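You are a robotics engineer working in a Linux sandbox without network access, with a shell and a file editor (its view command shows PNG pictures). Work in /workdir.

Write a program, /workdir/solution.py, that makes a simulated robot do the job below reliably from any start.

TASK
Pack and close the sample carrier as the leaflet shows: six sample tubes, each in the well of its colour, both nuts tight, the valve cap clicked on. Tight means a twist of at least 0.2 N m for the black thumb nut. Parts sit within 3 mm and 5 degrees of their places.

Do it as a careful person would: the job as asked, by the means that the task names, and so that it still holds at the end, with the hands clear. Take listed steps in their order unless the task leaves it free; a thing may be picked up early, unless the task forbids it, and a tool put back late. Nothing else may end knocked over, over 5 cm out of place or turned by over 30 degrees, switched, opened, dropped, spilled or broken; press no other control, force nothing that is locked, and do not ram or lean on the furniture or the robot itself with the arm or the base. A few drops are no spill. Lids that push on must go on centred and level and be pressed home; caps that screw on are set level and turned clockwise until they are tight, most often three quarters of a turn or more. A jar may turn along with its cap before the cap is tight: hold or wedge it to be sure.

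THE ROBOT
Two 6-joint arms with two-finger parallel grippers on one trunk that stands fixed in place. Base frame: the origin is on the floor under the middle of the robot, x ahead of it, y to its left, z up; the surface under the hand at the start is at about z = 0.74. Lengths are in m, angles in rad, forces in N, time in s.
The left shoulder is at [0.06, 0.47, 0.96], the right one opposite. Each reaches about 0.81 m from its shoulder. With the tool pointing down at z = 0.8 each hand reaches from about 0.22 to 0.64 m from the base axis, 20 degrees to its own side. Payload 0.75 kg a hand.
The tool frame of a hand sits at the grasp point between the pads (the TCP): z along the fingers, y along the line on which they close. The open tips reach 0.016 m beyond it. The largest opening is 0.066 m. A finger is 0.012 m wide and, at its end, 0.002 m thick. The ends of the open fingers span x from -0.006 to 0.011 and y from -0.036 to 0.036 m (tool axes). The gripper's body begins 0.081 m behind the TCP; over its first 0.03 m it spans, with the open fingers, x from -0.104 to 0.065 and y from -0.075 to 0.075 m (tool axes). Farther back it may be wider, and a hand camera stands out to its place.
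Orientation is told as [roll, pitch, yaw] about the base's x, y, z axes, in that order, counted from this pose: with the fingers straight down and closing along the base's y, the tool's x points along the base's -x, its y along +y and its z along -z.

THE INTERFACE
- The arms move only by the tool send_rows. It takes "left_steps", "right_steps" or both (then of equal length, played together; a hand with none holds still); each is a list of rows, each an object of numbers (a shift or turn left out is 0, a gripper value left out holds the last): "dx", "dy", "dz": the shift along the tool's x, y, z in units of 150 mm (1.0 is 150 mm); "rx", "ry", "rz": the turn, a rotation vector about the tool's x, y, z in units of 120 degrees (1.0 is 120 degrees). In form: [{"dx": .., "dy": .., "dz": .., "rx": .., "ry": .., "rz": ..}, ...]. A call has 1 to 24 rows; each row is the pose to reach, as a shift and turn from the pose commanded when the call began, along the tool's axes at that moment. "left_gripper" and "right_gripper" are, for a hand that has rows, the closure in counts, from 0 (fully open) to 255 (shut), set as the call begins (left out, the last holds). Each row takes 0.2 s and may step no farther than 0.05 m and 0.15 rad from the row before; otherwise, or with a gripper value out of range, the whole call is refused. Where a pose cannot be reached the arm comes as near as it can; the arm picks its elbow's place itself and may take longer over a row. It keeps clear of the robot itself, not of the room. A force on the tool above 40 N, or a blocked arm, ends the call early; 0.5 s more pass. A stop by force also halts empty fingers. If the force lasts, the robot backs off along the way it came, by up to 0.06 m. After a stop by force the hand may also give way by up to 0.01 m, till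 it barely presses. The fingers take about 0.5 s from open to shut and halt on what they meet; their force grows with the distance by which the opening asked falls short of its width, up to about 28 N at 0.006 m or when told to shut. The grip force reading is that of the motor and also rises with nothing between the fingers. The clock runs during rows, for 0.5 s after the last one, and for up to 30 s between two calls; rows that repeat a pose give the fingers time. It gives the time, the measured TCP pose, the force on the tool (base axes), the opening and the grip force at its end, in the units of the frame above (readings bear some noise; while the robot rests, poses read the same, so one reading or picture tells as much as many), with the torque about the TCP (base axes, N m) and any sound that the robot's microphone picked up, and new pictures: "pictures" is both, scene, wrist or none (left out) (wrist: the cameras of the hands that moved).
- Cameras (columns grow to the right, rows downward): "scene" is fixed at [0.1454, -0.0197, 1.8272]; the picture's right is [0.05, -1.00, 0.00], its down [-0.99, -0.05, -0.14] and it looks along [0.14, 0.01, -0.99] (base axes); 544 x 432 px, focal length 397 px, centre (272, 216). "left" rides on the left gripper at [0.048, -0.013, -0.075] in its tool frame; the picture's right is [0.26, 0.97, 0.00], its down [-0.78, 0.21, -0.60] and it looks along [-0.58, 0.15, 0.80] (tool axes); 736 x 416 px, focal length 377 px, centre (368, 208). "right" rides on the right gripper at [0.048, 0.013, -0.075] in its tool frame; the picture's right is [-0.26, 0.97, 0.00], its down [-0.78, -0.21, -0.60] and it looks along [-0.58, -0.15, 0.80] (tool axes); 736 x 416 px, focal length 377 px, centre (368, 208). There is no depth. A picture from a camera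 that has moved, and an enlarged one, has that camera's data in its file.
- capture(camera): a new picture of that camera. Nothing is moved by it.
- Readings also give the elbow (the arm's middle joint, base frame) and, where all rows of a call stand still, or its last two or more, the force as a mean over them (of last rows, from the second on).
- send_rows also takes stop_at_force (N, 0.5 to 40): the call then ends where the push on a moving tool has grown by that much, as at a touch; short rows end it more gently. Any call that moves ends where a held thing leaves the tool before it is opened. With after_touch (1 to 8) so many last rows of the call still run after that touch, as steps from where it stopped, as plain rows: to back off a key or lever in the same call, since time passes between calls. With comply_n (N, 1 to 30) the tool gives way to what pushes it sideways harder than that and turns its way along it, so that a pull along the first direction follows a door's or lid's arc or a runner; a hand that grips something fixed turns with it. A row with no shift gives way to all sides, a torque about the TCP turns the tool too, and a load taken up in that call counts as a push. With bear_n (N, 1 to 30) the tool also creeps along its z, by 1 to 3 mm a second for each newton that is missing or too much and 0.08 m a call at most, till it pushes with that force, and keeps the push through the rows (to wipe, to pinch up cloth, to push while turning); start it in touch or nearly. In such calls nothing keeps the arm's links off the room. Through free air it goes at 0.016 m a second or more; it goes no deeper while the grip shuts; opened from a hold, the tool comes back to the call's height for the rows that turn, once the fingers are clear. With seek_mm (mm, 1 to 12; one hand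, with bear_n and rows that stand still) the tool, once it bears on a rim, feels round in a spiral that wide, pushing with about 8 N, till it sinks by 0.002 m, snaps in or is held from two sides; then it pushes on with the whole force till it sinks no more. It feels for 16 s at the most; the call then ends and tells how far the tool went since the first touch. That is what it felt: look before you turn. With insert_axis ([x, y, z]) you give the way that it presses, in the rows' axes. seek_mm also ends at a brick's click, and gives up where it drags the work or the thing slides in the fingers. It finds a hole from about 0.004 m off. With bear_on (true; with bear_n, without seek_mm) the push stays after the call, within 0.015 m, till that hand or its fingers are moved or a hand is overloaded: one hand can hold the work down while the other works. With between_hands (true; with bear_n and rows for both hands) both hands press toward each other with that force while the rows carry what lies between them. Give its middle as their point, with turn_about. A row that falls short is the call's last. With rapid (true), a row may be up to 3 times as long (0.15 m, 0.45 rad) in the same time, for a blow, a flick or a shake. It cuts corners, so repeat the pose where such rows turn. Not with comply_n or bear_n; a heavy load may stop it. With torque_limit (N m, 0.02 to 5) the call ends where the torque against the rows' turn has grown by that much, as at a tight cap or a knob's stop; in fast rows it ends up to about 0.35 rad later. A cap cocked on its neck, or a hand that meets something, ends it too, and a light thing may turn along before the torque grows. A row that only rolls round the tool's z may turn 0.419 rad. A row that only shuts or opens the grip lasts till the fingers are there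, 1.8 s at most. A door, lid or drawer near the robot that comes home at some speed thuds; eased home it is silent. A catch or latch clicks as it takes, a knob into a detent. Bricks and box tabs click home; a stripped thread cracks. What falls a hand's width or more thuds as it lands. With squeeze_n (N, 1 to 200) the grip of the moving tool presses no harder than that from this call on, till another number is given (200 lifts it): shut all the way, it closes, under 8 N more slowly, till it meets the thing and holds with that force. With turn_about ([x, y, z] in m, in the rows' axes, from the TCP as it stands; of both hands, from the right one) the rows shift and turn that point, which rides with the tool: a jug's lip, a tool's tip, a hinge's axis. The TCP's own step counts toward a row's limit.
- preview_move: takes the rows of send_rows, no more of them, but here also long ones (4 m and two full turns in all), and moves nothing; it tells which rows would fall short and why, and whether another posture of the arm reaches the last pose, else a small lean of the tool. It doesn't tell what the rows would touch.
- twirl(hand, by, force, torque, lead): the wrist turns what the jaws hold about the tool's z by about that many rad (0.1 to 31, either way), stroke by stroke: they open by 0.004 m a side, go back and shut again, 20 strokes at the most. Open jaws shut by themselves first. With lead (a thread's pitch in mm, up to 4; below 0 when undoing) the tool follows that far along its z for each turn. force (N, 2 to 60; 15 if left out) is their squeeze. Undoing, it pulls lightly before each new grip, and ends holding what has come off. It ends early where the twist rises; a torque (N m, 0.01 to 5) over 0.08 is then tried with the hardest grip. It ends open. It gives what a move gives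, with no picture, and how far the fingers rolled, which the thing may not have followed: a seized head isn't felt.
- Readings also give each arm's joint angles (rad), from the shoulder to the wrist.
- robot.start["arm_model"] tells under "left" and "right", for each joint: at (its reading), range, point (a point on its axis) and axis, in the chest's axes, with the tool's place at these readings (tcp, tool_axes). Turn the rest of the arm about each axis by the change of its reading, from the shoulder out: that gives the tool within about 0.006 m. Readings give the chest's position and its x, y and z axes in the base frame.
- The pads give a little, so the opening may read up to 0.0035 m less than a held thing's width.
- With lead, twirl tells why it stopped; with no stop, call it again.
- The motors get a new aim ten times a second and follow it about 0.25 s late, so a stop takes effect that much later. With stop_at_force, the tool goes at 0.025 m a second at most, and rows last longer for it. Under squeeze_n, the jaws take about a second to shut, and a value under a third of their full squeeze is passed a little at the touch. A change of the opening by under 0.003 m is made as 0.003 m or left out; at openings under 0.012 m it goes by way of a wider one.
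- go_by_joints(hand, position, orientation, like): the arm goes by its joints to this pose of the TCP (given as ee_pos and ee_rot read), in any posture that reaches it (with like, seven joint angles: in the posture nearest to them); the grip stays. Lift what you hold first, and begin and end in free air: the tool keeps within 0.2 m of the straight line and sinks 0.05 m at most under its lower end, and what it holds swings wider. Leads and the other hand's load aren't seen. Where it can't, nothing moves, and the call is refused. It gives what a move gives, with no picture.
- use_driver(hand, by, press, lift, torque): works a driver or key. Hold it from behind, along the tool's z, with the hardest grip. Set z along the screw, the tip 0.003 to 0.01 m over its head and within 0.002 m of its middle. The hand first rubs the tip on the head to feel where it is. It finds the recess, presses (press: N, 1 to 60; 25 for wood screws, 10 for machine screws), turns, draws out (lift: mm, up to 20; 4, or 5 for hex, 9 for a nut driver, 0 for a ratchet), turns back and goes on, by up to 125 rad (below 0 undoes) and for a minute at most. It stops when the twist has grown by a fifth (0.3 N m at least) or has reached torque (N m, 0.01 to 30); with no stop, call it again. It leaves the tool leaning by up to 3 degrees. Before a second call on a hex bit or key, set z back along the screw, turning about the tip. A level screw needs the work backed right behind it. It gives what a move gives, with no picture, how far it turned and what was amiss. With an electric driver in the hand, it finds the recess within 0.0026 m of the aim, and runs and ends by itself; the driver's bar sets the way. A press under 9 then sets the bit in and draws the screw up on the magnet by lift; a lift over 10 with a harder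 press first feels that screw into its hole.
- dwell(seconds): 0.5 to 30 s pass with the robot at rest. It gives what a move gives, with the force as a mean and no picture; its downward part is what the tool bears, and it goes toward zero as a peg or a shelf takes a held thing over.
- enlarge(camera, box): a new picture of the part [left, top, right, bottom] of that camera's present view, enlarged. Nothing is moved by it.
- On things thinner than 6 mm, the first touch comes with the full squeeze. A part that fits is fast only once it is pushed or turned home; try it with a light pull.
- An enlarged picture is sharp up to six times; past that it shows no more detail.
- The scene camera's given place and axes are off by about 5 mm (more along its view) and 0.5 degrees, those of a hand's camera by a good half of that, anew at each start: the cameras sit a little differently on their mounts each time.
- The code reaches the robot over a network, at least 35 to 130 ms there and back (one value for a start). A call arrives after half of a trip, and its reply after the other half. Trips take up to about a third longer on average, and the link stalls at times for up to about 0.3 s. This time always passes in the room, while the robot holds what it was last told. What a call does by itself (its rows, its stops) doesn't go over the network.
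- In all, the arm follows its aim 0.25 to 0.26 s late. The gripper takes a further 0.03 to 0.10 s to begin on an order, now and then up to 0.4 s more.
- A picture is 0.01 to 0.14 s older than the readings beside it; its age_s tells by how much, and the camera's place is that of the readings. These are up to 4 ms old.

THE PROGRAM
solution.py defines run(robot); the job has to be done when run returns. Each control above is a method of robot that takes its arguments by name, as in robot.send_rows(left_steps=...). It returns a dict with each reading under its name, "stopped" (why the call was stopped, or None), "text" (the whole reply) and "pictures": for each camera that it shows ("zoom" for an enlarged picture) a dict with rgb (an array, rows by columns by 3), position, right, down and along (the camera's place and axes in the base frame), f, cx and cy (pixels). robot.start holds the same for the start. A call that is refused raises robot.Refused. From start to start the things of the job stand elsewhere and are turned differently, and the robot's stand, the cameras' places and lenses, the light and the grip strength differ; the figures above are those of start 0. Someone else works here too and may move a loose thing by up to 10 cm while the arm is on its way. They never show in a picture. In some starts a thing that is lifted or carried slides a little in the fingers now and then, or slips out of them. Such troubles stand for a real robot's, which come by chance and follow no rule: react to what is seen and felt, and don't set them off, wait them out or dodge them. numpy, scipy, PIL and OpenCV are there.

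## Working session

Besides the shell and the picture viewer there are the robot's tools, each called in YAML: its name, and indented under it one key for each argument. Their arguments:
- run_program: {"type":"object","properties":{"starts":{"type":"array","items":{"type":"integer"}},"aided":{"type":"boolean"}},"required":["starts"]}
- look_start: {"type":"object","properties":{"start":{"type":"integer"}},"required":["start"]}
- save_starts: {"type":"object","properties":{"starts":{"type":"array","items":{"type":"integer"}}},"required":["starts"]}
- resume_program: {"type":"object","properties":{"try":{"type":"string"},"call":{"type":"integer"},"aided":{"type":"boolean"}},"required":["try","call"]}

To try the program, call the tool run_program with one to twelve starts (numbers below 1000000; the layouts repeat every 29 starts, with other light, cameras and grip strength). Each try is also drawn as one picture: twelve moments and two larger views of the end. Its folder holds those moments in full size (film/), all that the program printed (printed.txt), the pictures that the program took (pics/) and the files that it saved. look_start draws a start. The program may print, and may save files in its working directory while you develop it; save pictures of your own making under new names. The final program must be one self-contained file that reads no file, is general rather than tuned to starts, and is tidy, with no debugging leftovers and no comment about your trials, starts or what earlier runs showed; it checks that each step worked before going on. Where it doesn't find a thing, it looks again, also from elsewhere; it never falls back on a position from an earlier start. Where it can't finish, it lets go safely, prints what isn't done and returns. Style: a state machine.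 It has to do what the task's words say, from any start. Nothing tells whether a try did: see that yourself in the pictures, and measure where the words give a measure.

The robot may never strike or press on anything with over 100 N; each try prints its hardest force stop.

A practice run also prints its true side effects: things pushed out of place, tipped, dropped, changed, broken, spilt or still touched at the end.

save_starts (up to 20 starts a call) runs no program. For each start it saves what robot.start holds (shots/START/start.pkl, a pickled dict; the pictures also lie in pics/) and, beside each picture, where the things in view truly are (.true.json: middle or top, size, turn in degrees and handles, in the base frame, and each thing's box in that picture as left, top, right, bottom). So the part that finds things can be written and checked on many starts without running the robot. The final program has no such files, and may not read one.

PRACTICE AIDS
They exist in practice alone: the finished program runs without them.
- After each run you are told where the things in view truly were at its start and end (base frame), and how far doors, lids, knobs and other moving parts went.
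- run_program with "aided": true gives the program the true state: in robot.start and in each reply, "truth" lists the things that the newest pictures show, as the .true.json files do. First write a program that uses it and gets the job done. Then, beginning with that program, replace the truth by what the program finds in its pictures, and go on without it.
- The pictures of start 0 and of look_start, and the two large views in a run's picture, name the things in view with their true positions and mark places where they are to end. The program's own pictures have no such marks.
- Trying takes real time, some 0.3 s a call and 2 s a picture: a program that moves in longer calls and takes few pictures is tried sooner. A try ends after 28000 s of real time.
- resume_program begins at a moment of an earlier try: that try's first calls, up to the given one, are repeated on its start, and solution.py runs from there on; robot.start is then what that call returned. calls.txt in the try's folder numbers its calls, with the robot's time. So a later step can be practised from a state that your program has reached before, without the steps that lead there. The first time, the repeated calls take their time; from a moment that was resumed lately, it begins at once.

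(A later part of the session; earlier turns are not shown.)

run_program:
  starts: [145,147,152,153]

```text
start 145: the program ran to its end; ended at 1086 s after 611 calls; force stops 0; side effects: none; picture: runs/030_start145/film.png
truly, at the start (base frame, m): carrier base middle [0.45, 0.095, 0.759], turned -89.0 degrees; gasket ring middle [0.308, 0.365, 0.753], turned -83.0 degrees; desiccant cartridge middle [0.57, -0.062, 0.782], turned 62.0 degrees; keeper disc middle [0.29, -0.192, 0.75], turned 50.0 degrees; carrier bell middle [0.505, 0.36, 0.801], turned -104.0 degrees; red sample tube middle [0.64, -0.261, 0.771], turned 172.0 degrees; yellow sample tube middle [0.452, -0.057, 0.771], turned -57.0 degrees; green sample tube middle [0.588, -0.016, 0.771], turned 6.0 degrees; blue sample tube middle [0.323, -0.033, 0.771], turned 40.0 degrees; white sample tube middle [0.589, -0.176, 0.771], turned -116.0 degrees; orange sample tube middle [0.337, 0.066, 0.771], turned -87.0 degrees; black thumb nut middle [0.268, 0.039, 0.747], turned 22.0 degrees; black thumb nut middle [0.569, 0.103, 0.747], turned 38.0 degrees; valve cap middle [0.306, 0.132, 0.748], turned 32.0 degrees; purple sample tube middle [0.459, -0.231, 0.775], turned -61.0 degrees; sample holder middle [0.485, -0.165, 0.749], turned -90.0 degrees
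truly, at the end (base frame, m): carrier base middle [0.448, 0.097, 0.759], turned -87.0 degrees; gasket ring middle [0.447, 0.097, 0.758], turned -119.0 degrees; desiccant cartridge middle [0.447, 0.096, 0.799], turned 83.0 degrees; keeper disc middle [0.447, 0.096, 0.828], turned 82.0 degrees; carrier bell middle [0.447, 0.096, 0.821], turned -87.0 degrees; red sample tube middle [0.466, 0.068, 0.788], turned -117.0 degrees; yellow sample tube middle [0.482, 0.098, 0.788], turned -69.0 degrees; green sample tube middle [0.463, 0.127, 0.788], turned -62.0 degrees; white sample tube middle [0.412, 0.095, 0.788], turned -119.0 degrees; orange sample tube middle [0.431, 0.066, 0.788], turned -76.0 degrees; black thumb nut middle [0.249, -0.128, 0.747], turned 20.0 degrees; gasket rest middle [0.303, 0.366, 0.745], turned -86.0 degrees; purple sample tube middle [0.459, -0.231, 0.775], turned -61.0 degrees
t=183 Setback in PICK: the right arm did not get where it was sent
t=185 Setback in RECOVER: go_by_joints was refused: it found no way there; nothing moved
t=186 Setback in RECOVER: go_by_joints was refused: it found no way there; nothing moved
t=187 Setback in RECOVER: go_by_joints was refused: it found no way there; nothing moved
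t=188 Setback in RECOVER: go_by_joints was refused: it found no way there; nothing moved
t=188 Setback in RECOVER: go_by_joints was refused: it found no way there; nothing moved
t=189 Setback in RECOVER: go_by_joints was refused: it found no way there; nothing moved
t=190 Setback in RECOVER: go_by_joints was refused: it found no way there; nothing moved
t=191 Setback in RECOVER: go_by_joints was refused: it found no way there; nothing moved
t=192 Setback in RECOVER: go_by_joints was refused: it found no way there; nothing moved
t=193 Setback in RECOVER: go_by_joints was refused: it found no way there; nothing moved
t=193 Setback in RECOVER: go_by_joints was refused: it found no way there; nothing moved
t=194 Setback in RECOVER: go_by_joints was refused: it found no way there; nothing moved
t=195 Setback in RECOVER: go_by_joints was refused: it found no way there; nothing moved
t=196 Setback in RECOVER: go_by_joints was refused: it found no way there; nothing moved
t=203 Setback in RECOVER: the left arm did not get where it was sent
t=1077 Setback in PICK: the second nut is not where it was seen
t=1077 Giving up: too many setbacks
t=1086 Not done: the second nut is not packed, the valve cap is not packed, the nuts are not tight

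start 147: the program ran to its end; ended at 1564 s after 650 calls; force stops 0; side effects: none; picture: runs/030_start147/film.png
truly, at the start (base frame, m): carrier base middle [0.438, 0.2, 0.759], turned -96.0 degrees; gasket ring middle [0.337, 0.475, 0.753], turned -78.0 degrees; desiccant cartridge middle [0.579, 0.136, 0.782], turned -150.0 degrees; keeper disc middle [0.328, -0.059, 0.75], turned -90.0 degrees; carrier bell middle [0.51, 0.46, 0.801], turned -96.0 degrees; red sample tube middle [0.414, -0.047, 0.771], turned 127.0 degrees; yellow sample tube middle [0.538, -0.202, 0.771], turned 164.0 degrees; green sample tube middle [0.365, -0.142, 0.771], turned 139.0 degrees; blue sample tube middle [0.556, 0.283, 0.771], turned 38.0 degrees; white sample tube middle [0.414, 0.044, 0.771], turned 122.0 degrees; orange sample tube middle [0.567, -0.258, 0.771], turned 122.0 degrees; black thumb nut middle [0.249, 0.302, 0.747], turned 139.0 degrees; black thumb nut middle [0.26, 0.048, 0.747], turned -140.0 degrees; valve cap middle [0.48, 0.052, 0.748], turned 25.0 degrees; purple sample tube middle [0.459, -0.131, 0.775], turned -61.0 degrees; sample holder middle [0.485, -0.065, 0.749], turned -90.0 degrees
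truly, at the end (base frame, m): carrier base middle [0.436, 0.201, 0.759], turned -95.0 degrees; gasket ring middle [0.436, 0.201, 0.758], turned -122.0 degrees; desiccant cartridge middle [0.436, 0.201, 0.799], turned -160.0 degrees; keeper disc middle [0.437, 0.201, 0.828], turned -60.0 degrees; carrier bell middle [0.436, 0.2, 0.822], turned -95.0 degrees; green sample tube middle [0.456, 0.229, 0.788], turned 40.0 degrees; blue sample tube middle [0.421, 0.233, 0.788], turned 36.0 degrees; white sample tube middle [0.401, 0.204, 0.788], turned -168.0 degrees; black thumb nut middle [0.445, 0.296, 0.776], turned -15.0 degrees; black thumb nut middle [0.427, 0.106, 0.776], turned 52.0 degrees; valve cap middle [0.436, 0.2, 0.879], turned 65.0 degrees; gasket rest middle [0.335, 0.477, 0.745], turned -79.0 degrees
t=1564 The carrier is packed and closed.

start 152: the program ran to its end; ended at 2093 s after 1857 calls; force stops 0; side effects: none; picture: runs/030_start152/film.png
truly, at the start (base frame, m): carrier base middle [0.455, 0.162, 0.759], turned -91.0 degrees; gasket ring middle [0.304, 0.369, 0.753], turned -72.0 degrees; desiccant cartridge middle [0.314, 0.045, 0.782], turned 43.0 degrees; keeper disc middle [0.329, -0.078, 0.75], turned 10.0 degrees; carrier bell middle [0.502, 0.465, 0.801], turned -72.0 degrees; red sample tube middle [0.267, 0.141, 0.771], turned 61.0 degrees; yellow sample tube middle [0.568, -0.262, 0.771], turned 41.0 degrees; green sample tube middle [0.581, -0.105, 0.771], turned 173.0 degrees; blue sample tube middle [0.553, 0.012, 0.771], turned 2.0 degrees; white sample tube middle [0.323, -0.169, 0.771], turned -4.0 degrees; orange sample tube middle [0.586, 0.146, 0.771], turned 177.0 degrees; black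 thumb nut middle [0.586, 0.209, 0.747], turned 39.0 degrees; black thumb nut middle [0.319, 0.181, 0.747], turned 170.0 degrees; valve cap middle [0.248, 0.205, 0.748], turned 6.0 degrees; purple sample tube middle [0.459, -0.181, 0.775], turned -61.0 degrees; sample holder middle [0.485, -0.115, 0.749], turned -90.0 degrees
truly, at the end (base frame, m): carrier base middle [0.455, 0.162, 0.759], turned -91.0 degrees; gasket ring middle [0.452, 0.166, 0.772], turned -98.0 degrees; desiccant cartridge middle [0.314, 0.045, 0.782], turned 43.0 degrees; keeper disc middle [0.329, -0.078, 0.75], turned 10.0 degrees; carrier bell middle [0.502, 0.465, 0.801], turned -72.0 degrees; red sample tube middle [0.267, 0.141, 0.771], turned 61.0 degrees; yellow sample tube middle [0.568, -0.262, 0.771], turned 41.0 degrees; green sample tube middle [0.581, -0.105, 0.771], turned 173.0 degrees; blue sample tube middle [0.553, 0.012, 0.771], turned 2.0 degrees; white sample tube middle [0.323, -0.169, 0.771], turned -4.0 degrees; orange sample tube middle [0.586, 0.146, 0.771], turned 177.0 degrees; black thumb nut middle [0.586, 0.209, 0.747], turned 39.0 degrees; black thumb nut middle [0.319, 0.181, 0.747], turned 170.0 degrees; valve cap middle [0.248, 0.205, 0.748], turned 6.0 degrees; gasket rest middle [0.302, 0.368, 0.745], turned -71.0 degrees; purple sample tube middle [0.459, -0.181, 0.775], turned -61.0 degrees
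t=193 Setback in PRESS_GASKET: the gasket is not on its seat
t=320 Setback in CHOOSE: the gasket was not found
t=437 Setback in CHOOSE: the gasket was not found
t=555 Setback in CHOOSE: the gasket was not found
t=674 Setback in CHOOSE: the gasket was not found
t=791 Setback in CHOOSE: the gasket was not found
t=908 Setback in CHOOSE: the gasket was not found
t=1025 Setback in CHOOSE: the gasket was not found
t=1141 Setback in CHOOSE: the gasket was not found
t=1258 Setback in CHOOSE: the gasket was not found
t=1375 Setback in CHOOSE: the gasket was not found
t=1492 Setback in CHOOSE: the gasket was not found
t=1612 Setback in CHOOSE: the gasket was not found
t=1732 Setback in CHOOSE: the gasket was not found
t=1852 Setback in CHOOSE: the gasket was not found
t=1973 Setback in CHOOSE: the gasket was not found
t=2093 Setback in CHOOSE: the gasket was not found
t=2093 Giving up: too many setbacks
t=2093 Not done: the gasket is not packed, the red tube is not packed, the yellow tube is not packed, the green tube is not packed, the blue tube is not packed, the white tube is not packed, the orange tube is not packed, the desiccant is not packed, the keeper is not packed, the bell is not packed, the first nut is not packed, the second nut is not packed, the valve cap is not packed, the nuts are not tight

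start 153: the program ran to its end; ended at 1742 s after 779 calls; force stops 0; side effects: none; picture: runs/030_start153/film.png
truly, at the start (base frame, m): carrier base middle [0.446, 0.071, 0.759], turned -88.0 degrees; gasket ring middle [0.313, 0.284, 0.753], turned -74.0 degrees; desiccant cartridge middle [0.38, -0.249, 0.782], turned 60.0 degrees; keeper disc middle [0.284, -0.182, 0.75], turned 29.0 degrees; carrier bell middle [0.494, 0.366, 0.801], turned -104.0 degrees; red sample tube middle [0.667, -0.228, 0.771], turned 50.0 degrees; yellow sample tube middle [0.653, -0.143, 0.771], turned -39.0 degrees; green sample tube middle [0.557, 0.194, 0.771], turned -172.0 degrees; blue sample tube middle [0.559, -0.335, 0.771], turned -61.0 degrees; white sample tube middle [0.585, 0.053, 0.771], turned -156.0 degrees; orange sample tube middle [0.553, -0.142, 0.771], turned 123.0 degrees; black thumb nut middle [0.331, 0.076, 0.747], turned -97.0 degrees; black thumb nut middle [0.312, 0.176, 0.747], turned -107.0 degrees; gasket rest middle [0.313, 0.284, 0.745], turned -74.0 degrees; purple sample tube middle [0.459, -0.231, 0.775], turned -61.0 degrees; sample holder middle [0.485, -0.165, 0.749], turned -90.0 degrees
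truly, at the end (base frame, m): carrier base middle [0.441, 0.071, 0.759], turned -88.0 degrees; gasket ring middle [0.442, 0.07, 0.758], turned -87.0 degrees; desiccant cartridge middle [0.441, 0.07, 0.799], turned 119.0 degrees; keeper disc middle [0.441, 0.07, 0.828], turned 59.0 degrees; carrier bell middle [0.442, 0.07, 0.822], turned -88.0 degrees; green sample tube middle [0.458, 0.101, 0.788], turned 178.0 degrees; blue sample tube middle [0.423, 0.1, 0.788], turned -1.0 degrees; white sample tube middle [0.406, 0.069, 0.788], turned -136.0 degrees; black thumb nut middle [0.445, -0.024, 0.776], turned 140.0 degrees; black thumb nut middle [0.438, 0.166, 0.776], turned 28.0 degrees; valve cap middle [0.442, 0.07, 0.879], turned -38.0 degrees; gasket rest middle [0.31, 0.286, 0.745], turned -75.0 degrees; purple sample tube middle [0.459, -0.231, 0.775], turned -61.0 degrees
t=1742 The carrier is packed and closed.
```

```bash
cd /workdir; cat runs/030_start147/trace.txt | cut -c1-150 | grep -v '^  #' | awk '{printf "%s%s", (/^[A-Z]/?"\n":" ;"), $0}' | sed 's/  */ /g' | head -120
```

```text
FIND_BASE t=0 call=0 cpu=0 ; base 0.62 (array([416.2, 185.2]), np.float64(85.2737847788294))
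CALIBRATE t=19 call=19 cpu=2 ; misfits 0.55 0.85 [436.2 203. ] 83.86
SURVEY t=113 call=59 cpu=8 ; survey {'desiccant': 0.73, 'white tube': 0.65} gasket:335,478 red:411,-43 yellow:536,-199 green:363,-138 blue:554,286 white:412,52 orange:565,-255 d
CHOOSE t=151 call=95 cpu=12 ; plan State.PICK ('left', 0) 0.93
PICK gasket t=151 call=95 cpu=13 ; locate [ 0.1 -0.4 0.1] 0.67 161 ; locate [-0.6 -0.1 1.1] 0.79 39 ; gap 7.00 [-0.4 -0.9 -0.7 -0.2 -0.1 -0.5]
SEAT gasket t=174 call=107 cpu=13 ; base right [ 0.5 -0.3 -0.2 -0. -0. 0.1] 0.91 538 ; base left [ 0.1 -0. 0.2 0.1 0. -0.1] 0.99 188 ; hold [-3.7 0.2 0.9 -0.1 -0.8 0. ] 0.47 199 ; settle 1 0.65
PRESS_GASKET gasket t=189 call=117 cpu=14 ; gasket -0.25 0.95 0.37 98
CHOOSE gasket t=189 call=118 cpu=14 ; plan State.PICK ('left', 10) 0.52
PICK blue tube t=189 call=118 cpu=14 ; locate [-0.1 -0.2 0.7] 0.87 114 ; locate [0.2 0. 0.2] 0.95 114 ; gap 21.60 [-1.1 0.2 -0.5 0. 0.1 -0.1]
SEAT blue tube t=209 call=130 cpu=14 ; base left [-0.3 0.3 0.3 0. 0. -0.1] 0.65 223 ; hold [ 0. 0.5 0.1 0.3 -0.4 0. ] 0.81 87 ; settle 0 0.72 ; entering [-0.7 -0.4 -0.9] [-0.5 -0.4 -0.9 0. 0.2 -0.1] ; home [ 0.5 -1. 3.6] [ 0.4 -0.8 3.6 -0.1 -0.1 -0.1]
CHECK blue tube t=222 call=139 cpu=15 ; CHECK [-0.3 0.5 1.3 0.5 -0.2 0. ] 0.63 114
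CHOOSE blue tube t=222 call=140 cpu=15 ; plan State.PICK ('left', 10) 0.78
PICK white tube t=222 call=140 cpu=15 ; locate [-0.5 -5.6 0.8] 0.88 114 ; locate [-0.2 -0.1 -0.1] 0.87 114 ; settle 1 1.03 ; gap 21.50 [-0.1 0.9 -0.7 0. 0. -0. ]
SEAT white tube t=240 call=153 cpu=15 ; base left [ 0.1 -0.1 -0. 0.1 0. -0.1] 0.82 207 ; hold [-0.5 -0.3 0.2 -0.4 0.3 -0. ] 0.94 86 ; settle 1 0.45 ; entering [-0.3 -0.4 0.4] [-0.2 -0.4 0.4 -0.1 0.1 -0.2] ; home [ 0.2 -1.3 3.7] [ 0.1 -1.1 3.7 -0.2 -0.1 -0.4]
CHECK white tube t=256 call=163 cpu=15 ; CHECK [-2.5 1.6 1.3 1.4 1.5 0. ] 0.70 114
CHOOSE white tube t=256 call=164 cpu=15 ; plan State.PICK ('left', 20) 0.58
PICK red tube t=256 call=164 cpu=16 ; locate [ 0. -0.5 0.4] 0.78 116 ; locate [-0.6 -0.2 0.5] 0.79 107 ; gap 21.60 [ 1.4 1.2 -0.7 -0. -0. 0.3]
SEAT red tube t=272 call=175 cpu=16 ; base left [-0.3 -0.1 0.3 0.1 0.1 -0.1] 0.89 196 ; hold [-0.1 -0.1 -0.3 0. 0.1 -0. ] 0.75 89 ; settle 1 0.56 ; entering [-0.2 -0.5 0.4] [ 0.2 -0.1 0.4 -0.3 0.3 0.4] ; home [ 0.4 -1.2 3.1] [ 0.5 -0.8 3.1 -0.4 0.1 0.2]
CHECK red tube t=287 call=185 cpu=16 ; CHECK [ 0.2 0.7 0.5 0.9 -0.3 0. ] 0.76 101
CHOOSE red tube t=287 call=186 cpu=16 ; plan State.PICK ('left', 40) 2.44
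PICK green tube t=287 call=186 cpu=16 ; locate [ 0.1 -0.6 -0.1] 0.83 116 ; locate [-0.5 0.6 0.9] 0.76 81 ; gap 21.50 [ 0.9 0.7 -0.4 0.1 -0. -0.1]
SEAT green tube t=303 call=197 cpu=17 ; base left [ 0.1 -0. 0.2 -0. -0. 0.1] 0.92 59 ; hold [-1.2 -0.7 0.6 -1.4 0.2 -0. ] 0.79 85 ; settle 0 0.88 ; entering [-1. 0.5 -0.5] [-1. 0.6 -0.5 -0.2 0. -0.2] ; home [-0.6 -0.1 4.1] [-0.6 0.3 4.1 -0.3 -0.1 -0.4]
CHECK green tube t=321 call=207 cpu=17 ; CHECK [ 0.5 -0.2 0.6 0.4 0.1 0. ] 0.88 57
CHOOSE green tube t=321 call=208 cpu=17 ; plan State.SHIFT ('right', 10) 1.55
SHIFT yellow tube t=321 call=208 cpu=18 ; locate [-0.4 -0.2 0.9] 0.81 114 ; locate [-0.1 0.1 0.1] 0.96 114 ; settle 0 0.72 ; gap 21.60 [ 0.8 0.7 -0.2 0.3 -0.3 -0. ] ; hold [ 0.2 -0.4 -0.2 -0.3 -0.2 -0. ] 0.93 90 ; put down [-0.7 1.3 0.4]
CHOOSE yellow tube t=359 call=230 cpu=18 ; plan State.PICK ('left', 0) 0.85
PICK yellow tube t=359 call=230 cpu=19 ; locate [ 0.1 -0.8 0.7] 0.79 114 ; locate [-0.4 0.7 -0.2] 0.76 112 ; gap 21.50 [ 0.4 -0.2 0.2 -0.1 0.1 -0.1]
SEAT yellow tube t=380 call=242 cpu=19 ; base left [-0.1 0.1 0. -0.1 -0. 0.1] 0.87 85 ; hold [-0.1 -0.1 0. 0.4 0.4 -0. ] 0.69 81 ; settle 3 0.60 ; entering [-0. 0.1 -0.1] [-0.2 -0.1 -0.1 0.1 -0.1 -0. ] ; home [ 0.2 -0.3 2.8] [ 0.1 -0.4 2.8 0. -0.1 0. ]
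CHECK yellow tube t=399 call=254 cpu=19 ; CHECK [-0.3 -0.3 0.6 0.3 -0.1 -0. ] 0.61 110
CHOOSE yellow tube t=399 call=255 cpu=19 ; plan State.SHIFT ('right', 10) 1.36
SHIFT orange tube t=399 call=255 cpu=21 ; locate [-0.7 -0.2 1.4] 0.91 114 ; locate [ 0.2 0.1 -0.1] 0.95 114 ; settle 0 1.42 ; gap 21.60 [-0.9 -1.2 0.2 -0. 0.1 0.3] ; hold [-0.2 0.3 0. 0.3 0. -0. ] 0.95 86 ; put down [-0.2 1.8 0.6]
CHOOSE orange tube t=435 call=276 cpu=21 ; plan State.PICK ('left', 0) 0.66
PICK orange tube t=435 call=276 cpu=22 ; locate [-0.1 -0.6 0.5] 0.78 114 ; locate [ 0.1 -0. 0.1] 0.79 112 ; gap 21.50 [-0.3 1. -0.6 -0.1 0.1 -0.1]
SEAT orange tube t=456 call=288 cpu=22 ; base left [ 0.3 0. 0.2 0.2 -0.1 0. ] 0.80 43 ; hold [ 0.2 -0.3 -0.5 0. 0.1 -0. ] 0.65 77 ; settle 1 0.87 ; entering [-0.3 -1. 0.2] [-0.5 -1.1 0.2 0.1 -0.1 -0. ] ; home [-0.4 -1. 2.5] [-0.6 -1.1 2.5 0.1 -0.1 -0. ]
CHECK orange tube t=471 call=298 cpu=22 ; CHECK [-0.2 1. 0.4 0.9 -0.3 -0. ] 0.59 112
CHOOSE orange tube t=471 call=299 cpu=22 ; plan State.PICK ('left', 20) 0.62
PICK desiccant t=471 call=299 cpu=23 ; locate [-4.5 1.3 1.3] 0.55 177 ; locate [-0.1 0.3 -0. ] 0.59 119 ; gap 20.60 [-0.6 2.1 -0.8 0.2 -0. 0. ]
SEAT desiccant t=486 call=310 cpu=23 ; base left [-1.3 -0.4 -0.4 0. -0. -0.1] 0.70 73 ; hold [-1.1 -1. 0.4 -0.7 0.8 -0. ] 0.69 116 ; settle 1 0.54 ; entering [-0.8 0.6 -0.9] [-0.7 0.6 -0.9 -0. 0.1 0. ] ; home [ 1.3 -0.9 4.7] [ 0.8 -0.5 4.7 -0.3 -0.3 -0.1]
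CHECK desiccant t=502 call=320 cpu=23 ; CHECK [ 1.9 1.4 1.4 0.4 -0.2 0. ] 0.74 113
CHOOSE desiccant t=502 call=321 cpu=23 ; plan State.PICK ('left', 20) 0.83
PICK keeper t=502 call=321 cpu=23 ; locate [ 0. -0.6 -0.2] 0.97 157 ; locate [-0. -0.1 0.3] 0.82 117 ; settle 1 1.25 ; gap 30.70 [-1.6 -1.6 -0.4 -0.3 -0. 0.1]
SEAT keeper t=520 call=334 cpu=23 ; base left [ 0.8 -0.4 -0. 0. 0.1 0.3] 0.82 26 ; hold [ 0.6 -0.5 0.3 -0.4 -0.3 0. ] 0.79 97 ; settle 1 0.19 ; entering [-0.4 -0.7 -0.7] [-0.3 -0.7 -0.7 -0.1 0.1 0.1] ; home [ 1.5 -2.1 3.4] [ 1.3 -2. 3.4 -0.3 -0.5 -0.2]
CHECK keeper t=536 call=344 cpu=23 ; CHECK [ 1.9 -1.4 0.3 -0.6 -0. 0. ] 0.64 106
CHOOSE keeper t=536 call=345 cpu=24 ; plan State.PICK ('left', 10) 0.72
PICK bell t=536 call=345 cpu=24 ; locate [ 0.1 -0.4 -0.4] 0.78 434 ; locate [0.2 0.4 0.5] 0.66 246 ; gap 27.30 [-1.2 0.7 -0.2 -0.1 0.1 0.1]
SEAT bell t=558 call=358 cpu=24 ; base right [ 0.7 0.4 -0.8 -0.1 -0.1 -0.3] 0.90 122 ; base left [0. 0. 0. 0. 0. 0.] 0.00 0 ; hold [ 0.6 -0.9 -0. -0.5 0.1 0.2] 0.45 604 ; settle 3 0.87 ; entering [-1.2 0.4 -0.2] [-1.1 0.5 -0.1 -0. 0.1 0. ] ; home [ 0.2 -0.6 2.6] [ 0. -0.1 3. -0.2 -0.1 0. ]
CHECK bell t=578 call=371 cpu=24 ; CHECK [-0.2 -0.6 -0.9 0. -0. -0.5] 0.52 292
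CHOOSE bell t=578 call=372 cpu=24 ; plan State.PICK ('left', 10) 1.08
PICK first nut t=578 call=372 cpu=25 ; locate [ 0.4 -0.4 0. ] 0.93 60 ; locate [ 0.3 -0.2 0. ] 0.78 60 ; gap 23.80 [ 0.1 0.8 0.1 -0.1 0.1 -0.1]
SET_NUT first nut t=599 call=385 cpu=25 ; hold [ 0.1 0.5 0.2 2.4 0.3 -0. ] 0.67 39 ; carrier [-0.7 1. -0.2 0.3 -0.1 -0.2] 0.90 57 ; stud [0. 0. 0.] 0.00 ; settle 1 0.31 ; on [0.3 0.3 5.5]
CHOOSE first nut t=616 call=394 cpu=25
RUN_DOWN first nut t=616 call=394 cpu=25 ; strokes ('left', array([ 5., 60.])) ; nut [0. 0.1 0.1] 0.95 ; carrier [-0.9 -0.9 -1.5 0.3 0.1 -0.3] 0.80 54 ; proud 4.56 5.70
CHOOSE first nut t=920 call=458 cpu=27 ; strokes ('left', array([ 5., 60.])) ; plan State.PICK ('left', 0) 0.77
PICK second nut t=920 call=458 cpu=29 ; locate [ 0. -0.6 -0.1] 0.98 60 ; locate [-0.2 -0.1 0.4] 0.96 60 ; gap 24.90 [ 0.9 -0.1 -0.7 0. 0. -0.1]
SET_NUT second nut t=938 call=470 cpu=29 ; hold [ 0.4 -0.3 -0.1 0. -0.4 0. ] 0.75 39 ; carrier [ 0.1 1.4 0.1 -0.3 -0.3 0.5] 0.94 52 ; stud [0. 0. 0.] 0.00 ; settle 2 0.35 ; on [ 0.4 -0.1 5.7]
CHOOSE second nut t=955 call=480 cpu=29
TIGHTEN second nut t=955 call=480 cpu=29 ; nut [-0.4 0.5 0.2] 0.93 ; carrier [ 0.6 2.2 -0.4 -0.1 0.1 0.5] 0.99 53 ; proud 4.69 5.70 ; stop stopped in row 12 (left hand): the torque grew by the amount 2308.76 23.80 ; bout second nut 2308.76 True ; nut [-0.3 -0.7 0. ] 0.86 ; carrier [-0.3 0.3 -1. 0.2 0.2 0.7] 0.80 50 ; proud 0.30 1.03 ; stop stopped in row 12 (left hand): the torque grew by the amount 390.40 24.90 ; bout first nut 390.40 True ; nut [-0.1 -0. -0.5] 0.81 ; carrier [0.2 1.6 0.3 0.1 0.1 0.8] 0.99 50 ; proud -0.80 0.00 ; stop stopped in row 6 (left hand): the torque grew by the amount 4.19 24.90 ; bout second nut 4.19 True ; nut [-0.4 -0. -0.4] 0.81 ; carrier [0.1 1.9 0.4 0. 0.1 0.7]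 1.00 50 ; proud -0.82 0.00 ; stop stopped in row 12 (left hand): the torque grew by the amount 28.15 23.80 ; harder second nut 28.15 True ; nut [-0.5 -0.5 0.3] 0.89 ; carrier [-0.7 0.7 -1.6 0.3 0.2 0.6] 0.80 51 ; proud -1.11 0.03 ; harder first nut 60.00 False
CHOOSE second nut t=1521 call=621 cpu=32 ; plan State.PICK ('left', 10) 1.42
PICK valve cap t=1521 call=621 cpu=32 ; locate [ 0.7 -0.6 0.4] 1.00 43 ; locate [-0.3 0.1 0.4] 1.00 43 ; gap 16.10 [-0.8 1. -1.4 0.3 0.2 -0.4]
CLICK_CAP valve cap t=1539 call=634 cpu=32 ; hold [ 0.3 -0.2 -0.4 -0.1 0.1 -0. ] 1.00 15 ; knob [ 1. -1. -0.] 0.29 130 ; settle 1 0.66 ; on [-0.1 -0.3 0.6] ; push 1.00 [-0.6 0.1 0.5] 0 ; heard: snap ; push 1.50 [-0.1 0.4 -0.6] 1
CHECK valve cap t=1556 call=645 cpu=32 ; CHECK [-0.5 -0.3 -0.3 0.4 -0.2 -0. ] 0.99 43
CHOOSE valve cap t=1556 call=646 cpu=32
The carrier is packed and closed.
```

View /workdir/runs/030_start147/film.png

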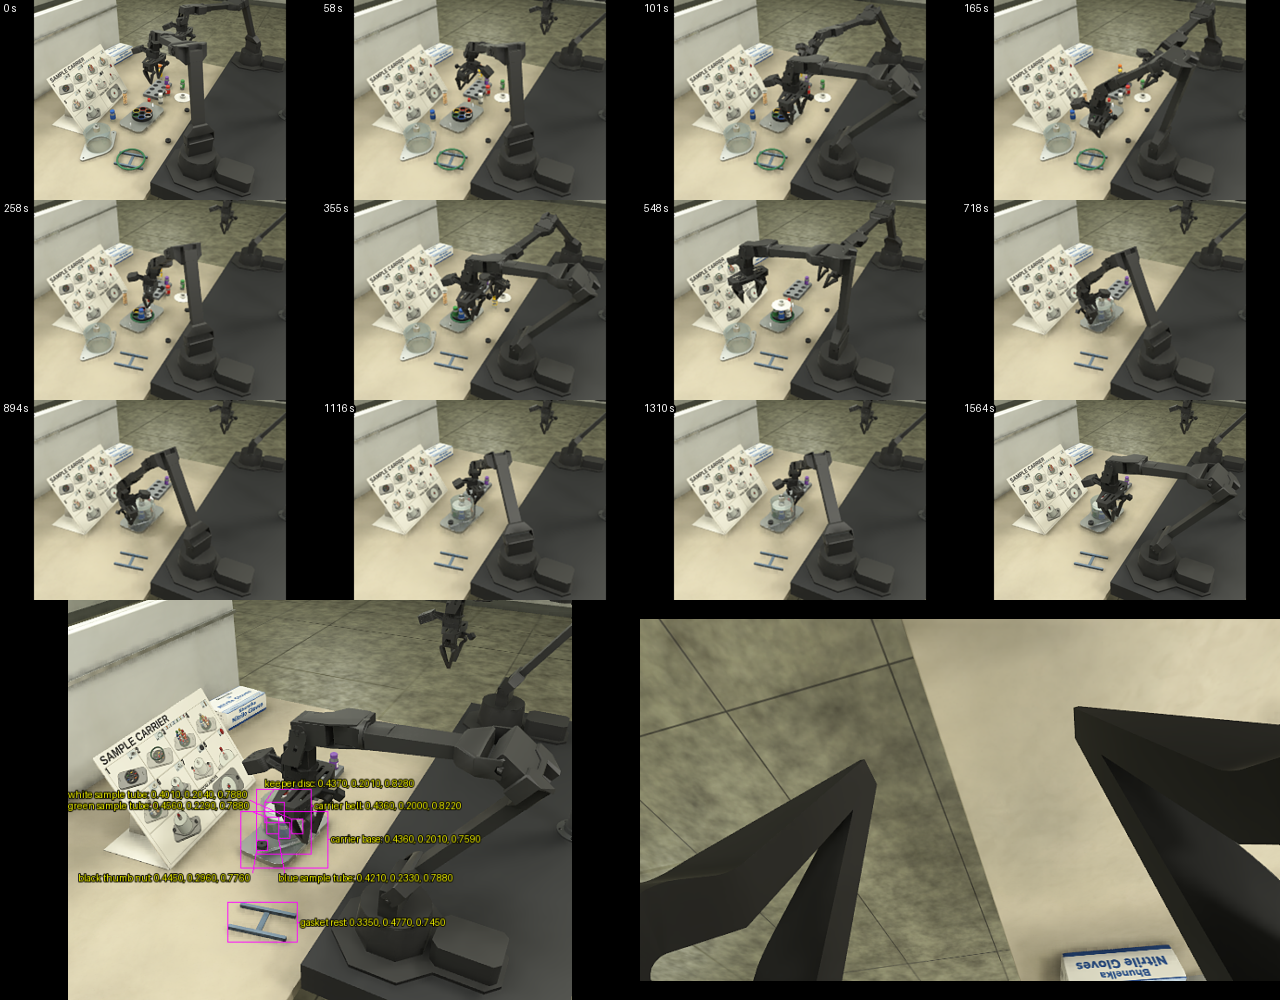

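```bash
cd /workdir; cat > tr.sh <<'E'
# sh tr.sh run_start [regex] : compact trace
cat runs/$1/trace.txt | cut -c1-${W:-130} | awk '{printf "%s%s", (/^[A-Zt]/?"\n":" ;"), $0}' | sed 's/  */ /g; s/ cpu=[0-9]*//; s/;\( #[0-9]*\) [a-z]* ;/;\1/g; s/stop stopped in row [0-9]* (.*t hand): the torque grew by the amount/TQ/g' | grep -E "${2:-.}"
E
tail -4 runs/030_start147/calls.txt | cut -c1-300; sh tr.sh 030_start145 | sed -n '4,9p;40,48p' | cut -c1-400; sh tr.sh 030_start145 | tail -6; sh tr.sh 030_start152 | sed -n '4,9p'; W=100 sh tr.sh 030_start153 'TIGHT|RUN_D|SET_N|CLICK|bell|gasket'
```

```text
647 1557.7 s send_rows
648 1559.3 s send_rows
649 1560.1 s go_by_joints
650 1563.5 s send_rows
CHOOSE t=143 call=95
SHIFT second nut t=143 call=95 ; #46 locate [ 0.1 -0.2 0.1] 1.00 60 ; #47 locate [-0.2 0.2 0.2] 0.97 60 ; settle 0 1.12 ; gap 24.40 [ 0.9 -1.4 0.9 -0.5 -0. 0.6] ; #48 hold [ 0.4 -0.2 -0.1 -0.5 -0.9 -0. ] 1.00 41 ; put down [ 1.3 -2.7 0.3]
CHOOSE second nut t=178 call=115 ; plan State.PICK ('left', 0) 0.92
PICK gasket t=178 call=115
Setback in PICK: the right arm did not get where it was sent
RECOVER gasket t=183 call=117
SURVEY gasket t=211 call=141 ; survey {} gasket:311,364 red:642,-263 yellow:454,-58 green:590,-18 blue:325,-33 white:590,-178 orange:339,65 desiccant:571,-64 k
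CHOOSE gasket t=248 call=177 ; plan State.PICK ('left', 0) 0.92
PICK gasket t=248 call=177 ; #86 locate [ 0.2 0. -0.2] 0.66 157 ; #87 locate [ 0.2 -0.2 -0. ] 0.86 35 ; gap 7.30 [-1.1 0.2 -0.7 -0.1 0.2 -0. ]
SEAT gasket t=270 call=189 ; #89 base right [ 0.5 -0.6 0.2 -0.1 -0. 0.1] 0.91 580 ; #90 base left [-0.2 -0.4 0.4 0. 0.1 0.1] 0.98 163 ; #91 #92 hold ; hold [-1.9 -0.5 1.4 1.2 1.3 0. ] 0.17 192 ; settle 2 0.65
PRESS_GASKET gasket t=287 call=200 ; #94 gasket 12.62 12.09 0.55 98 ; pressed [-2.9 -3.6 1.1 -0.2 -0.2 -0.5] ; #95 gasket 0.90 0.37 0.49 60
CHOOSE gasket t=301 call=209 ; plan State.PICK ('left', 10) 0.51
PICK orange tube t=301 call=209 ; #98 locate [-0.4 0.2 0.6] 0.79 116 ; #99 locate [ 0.3 -0.3 0.4] 0.83 112 ; gap 21.60 [ 0.4 -0. -0.1 0. 0. -0.1]
SEAT orange tube t=324 call=221 ; #101 base left [-0.4 0.7 0.2 0.1 -0. -0.2] 0.96 225 ; #102 hold [-0.3 0.1 -0.6 0.2 0.3 0. ] 0.74 87 ; settle 0 0.56 ; entering [-0.4 -0.1 0.3] [-0.3 -0.2 0.3 0.1 0. 0.1] ; home [-0.3 -0.2 2.8] [-0.4 -0.2 2.8 0. -0. 0.1]
CHECK orange tube t=337 call=230 ; #104 CHECK [-0.4 -0.1 0.3 -0.3 -0. -0. ] 0.70 114
RUN_DOWN first nut t=790 call=520 ; strokes ('left', array([ 5., 60.])) ; #208 nut [-0.2 0.1 0.1] 0.96 ; #209 carrier [-0.9 -0.7 -1.6 0.3 0.2 -0.1] 0.79 53 ; proud 4.50 5.70
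CHOOSE first nut t=1062 call=583 ; strokes ('right', array([15., 60.])) ; plan State.PICK ('right', 20) 0.99
PICK second nut t=1062 call=583 ; #212 locate [-0.4 0.6 0.5] 0.98 60 ; #213 locate [-2.6 1.8 0. ] 0.00 60
Setback in PICK: the second nut is not where it was seen
Giving up: too many setbacks
Not done: the second nut is not packed, the valve cap is not packed, the nuts are not tight
CHOOSE t=147 call=95 ; plan State.PICK ('left', 0) 0.93
PICK gasket t=147 call=95 ; #46 locate [ 0.1 -0.2 -0.1] 0.66 158 ; #47 locate [ 0.1 -0.1 0.7] 0.78 103 ; gap 6.80 [-1.6 -0.4 -1.4 -0.1 0.1 0. ]
SEAT gasket t=169 call=107 ; #49 base right [ 0.2 -0.5 0.1 -0.1 0. 0.1] 0.76 346 ; #50 base left [-0. -0.2 0.4 0. 0. 0. ] 0.97 281 ; #51 #52 hold ; hold [-2.5 0.4 1. 0.5 0.9 0. ] 0.19 159 ; settle 0 0.58
PRESS_GASKET gasket t=181 call=116 ; #54 gasket 12.41 12.78 0.73 75 ; pressed [ 4.3 -2.8 8.8 -1.1 -0.7 0.3] ; #55 gasket 11.45 9.63 0.18 98
Setback in PRESS_GASKET: the gasket is not on its seat
RECOVER gasket t=193 call=124
SURVEY t=114 call=61 ; survey {} gasket:309,281 red:661,-232 yellow:648,-147 green:552,189 blue:552,-339 white:580,48 ora
PICK gasket t=151 call=97 ; #46 locate [ 0.2 0.4 -0.1] 0.68 158 ; #47 locate [-0.2 -0.1 1.2] 0.86 42 ; gap 6.90 [-1.7 1.5 -0.6 0. 0.3 0.3]
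SEAT gasket t=174 call=110 ; #49 base right [ 0. -0.6 0. 0. 0. -0. ] 0.90 594 ; #50 base left [-0.1 0.1 0.1 0.1 0.1 -0. ] 1.00 237 ; #51 #52 hold ; hold [-1.2 1.8 1. -0.1 -0.4 -0. ] 0.55 204 ; settle 2 0.80
PRESS_GASKET gasket t=192 call=121 ; #54 gasket 8.13 7.66 0.76 98 ; pressed [-1.4 -0.3 4.5 -0.2 0.1 -0.4] ; #55 gasket 7.77 8.38 0.72 98 ; pressed [-2.9 -4.9 3.1 -0.5 -0.2 -0.2] ; #56 gasket 8.34 6.51 0.81 60 ; pressed [-0. 2.3 5.1 -0.2 0.2 0.1] ; #57 gasket -0.24 0.93 0.49 98
CHOOSE gasket t=231 call=145 ; plan State.PICK ('left', 10) 0.51
PICK bell t=729 call=458 ; #164 locate [ 0.3 -0.2 -0.6] 0.85 437 ; #165 locate [-0.1 0.5 0.8] 0.72 263 ; gap 27.30 [-1.2 1.4 0.1 -0.2 -0. -0. ]
SEAT bell t=750 call=471 ; #167 base right [ 0.3 -0.8 -0.1 -0.2 -0. -0.3] 0.91 118 ; #168 base left [0. 0. 0. 0. 0. 0.] 0.00 0 ; #169 #170 hold ; hold [ 0.2 -0.6 0.9 -0.1 -0.2 0.9] 0.25 622 ; settle 2 0.64 ; entering [ 1.3 -1.9 4.7] [ 0.1 -1.3 5.2 -0.3 -0.5 -0.1] ; #171 base right [-0.2 -0.1 -0.3 -0.1 -0. 0.4] 0.84 143 ; #172 base left [0. 0. 0. 0. 0. 0.] 0.00 0 ; #173 #174 hold ; hold [ 0.5 -0.2 0.5 -0.3 -0.6 -0.1] 0.47 630 ; settle 2 0.58 ; entering [-0.9 -0.4 0. ] [-0.7 -0.2 0.1 -0.1 0. 0.1] ; home [-0.4 -0.6 3.3] [-0.2 -0.6 3.4 -0. 0.1 0. ]
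CHECK bell t=777 call=490 ; #176 CHECK [-0.4 -0.2 -0.5 0.1 0.1 -0.5] 0.52 292
CHOOSE bell t=777 call=491 ; plan State.PICK ('left', 10) 0.79
SET_NUT first nut t=799 call=505 ; #182 hold [ 0.1 -0.3 0.4 -0.1 -0. 0. ] 0.86 40 ; #183 carrier [-0.5 -0. -1.5 0.4 0. -0.2] 0.72 84 ; stud [-0.2 0.5 -0. ] 0.42 ; settle 3 0.87 ; on [-0.5 -0.2 5.3]
RUN_DOWN first nut t=818 call=516 ; strokes ('left', array([ 5., 60.])) ; #186 nut [-0.5 0.3 0. ] 0.95 ; #187 carrier [-0.7 -0.4 -1.7 0.3 0.2 -0.3] 0.82 57 ; proud 4.72 5.70
SET_NUT second nut t=1108 call=593 ; #193 hold [0.3 0.3 0.3 0.3 0. 0. ] 1.00 39 ; #194 carrier [ 0.3 2.4 0.2 -0.1 -0. 0.5] 0.78 76 ; stud [ 0.1 -0.5 0. ] 0.65 ; settle 4 0.87 ; on [0.8 0.7 5.6]
TIGHTEN second nut t=1128 call=605 ; #197 nut [-0.1 0.4 -0.2] 0.99 ; #198 carrier [ 1.2 2.2 -0.5 -0.2 0.1 0.7] 0.91 94 ; proud 4.93 5.70 ; TQ 355.21 24.00 ; bout first nut 355.21 True ; #201 nut [-1.2 -2.3 -0.6] 0.82 ; #202 carrier [ 0.4 4.8 -0.7 0.4 -0. 0. ] 0.83 89 ; proud -0.46 0.00 ; stop stopped in row 10 (right hand): the torque grew by the amoun 18.08 24.00 ; bout second nut 18.08 True ; #203 nut [-0.4 -0.4 -0.4] 0.86 ; #204 carrier [ 0.3 5.3 -0.3 0.2 0. 0.1] 0.94 89 ; proud -1.14 0.00 ; stop stopped in row 10 (right hand): the torque grew by the amoun 22.40 24.00 ; harder second nut 22.40 True ; #205 nut [-0.5 -0.5 -0. ] 0.90 ; #206 carrier [-0.6 3.8 -1.9 0.5 0.1 -0. ] 0.97 56 ; proud -1.34 0.20 ; harder first nut 60.00 False
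CLICK_CAP valve cap t=1710 call=758 ; #212 hold [ 0.3 -0.4 0.1 -0.3 0.4 0. ] 1.00 15 ; #213 knob [ 0.7 -1.3 -0. ] 0.32 138 ; settle 4 0.78 ; on [-0.2 -0.1 1. ] ; push 1.00 [-0.7 0.3 0.3] 0 ; push 1.50 [-0.7 0.3 0.1] 0 ; heard: snap ; push 2.00 [-0.4 0.5 -1. ] 1
```

```bash
cd /workdir/exp; python3 show.py 030_start152 "i in (47,51,52,54,55)" 3; cp ../v/a.png ../v/b.png; python3 show.py 030_start145 "i in (91,92,94,95,212,213)" 3
```

```text
6bash:  6208 Killed                     python3 show.py 030_start152 "i in (47,51,52,54,55)" 3
```

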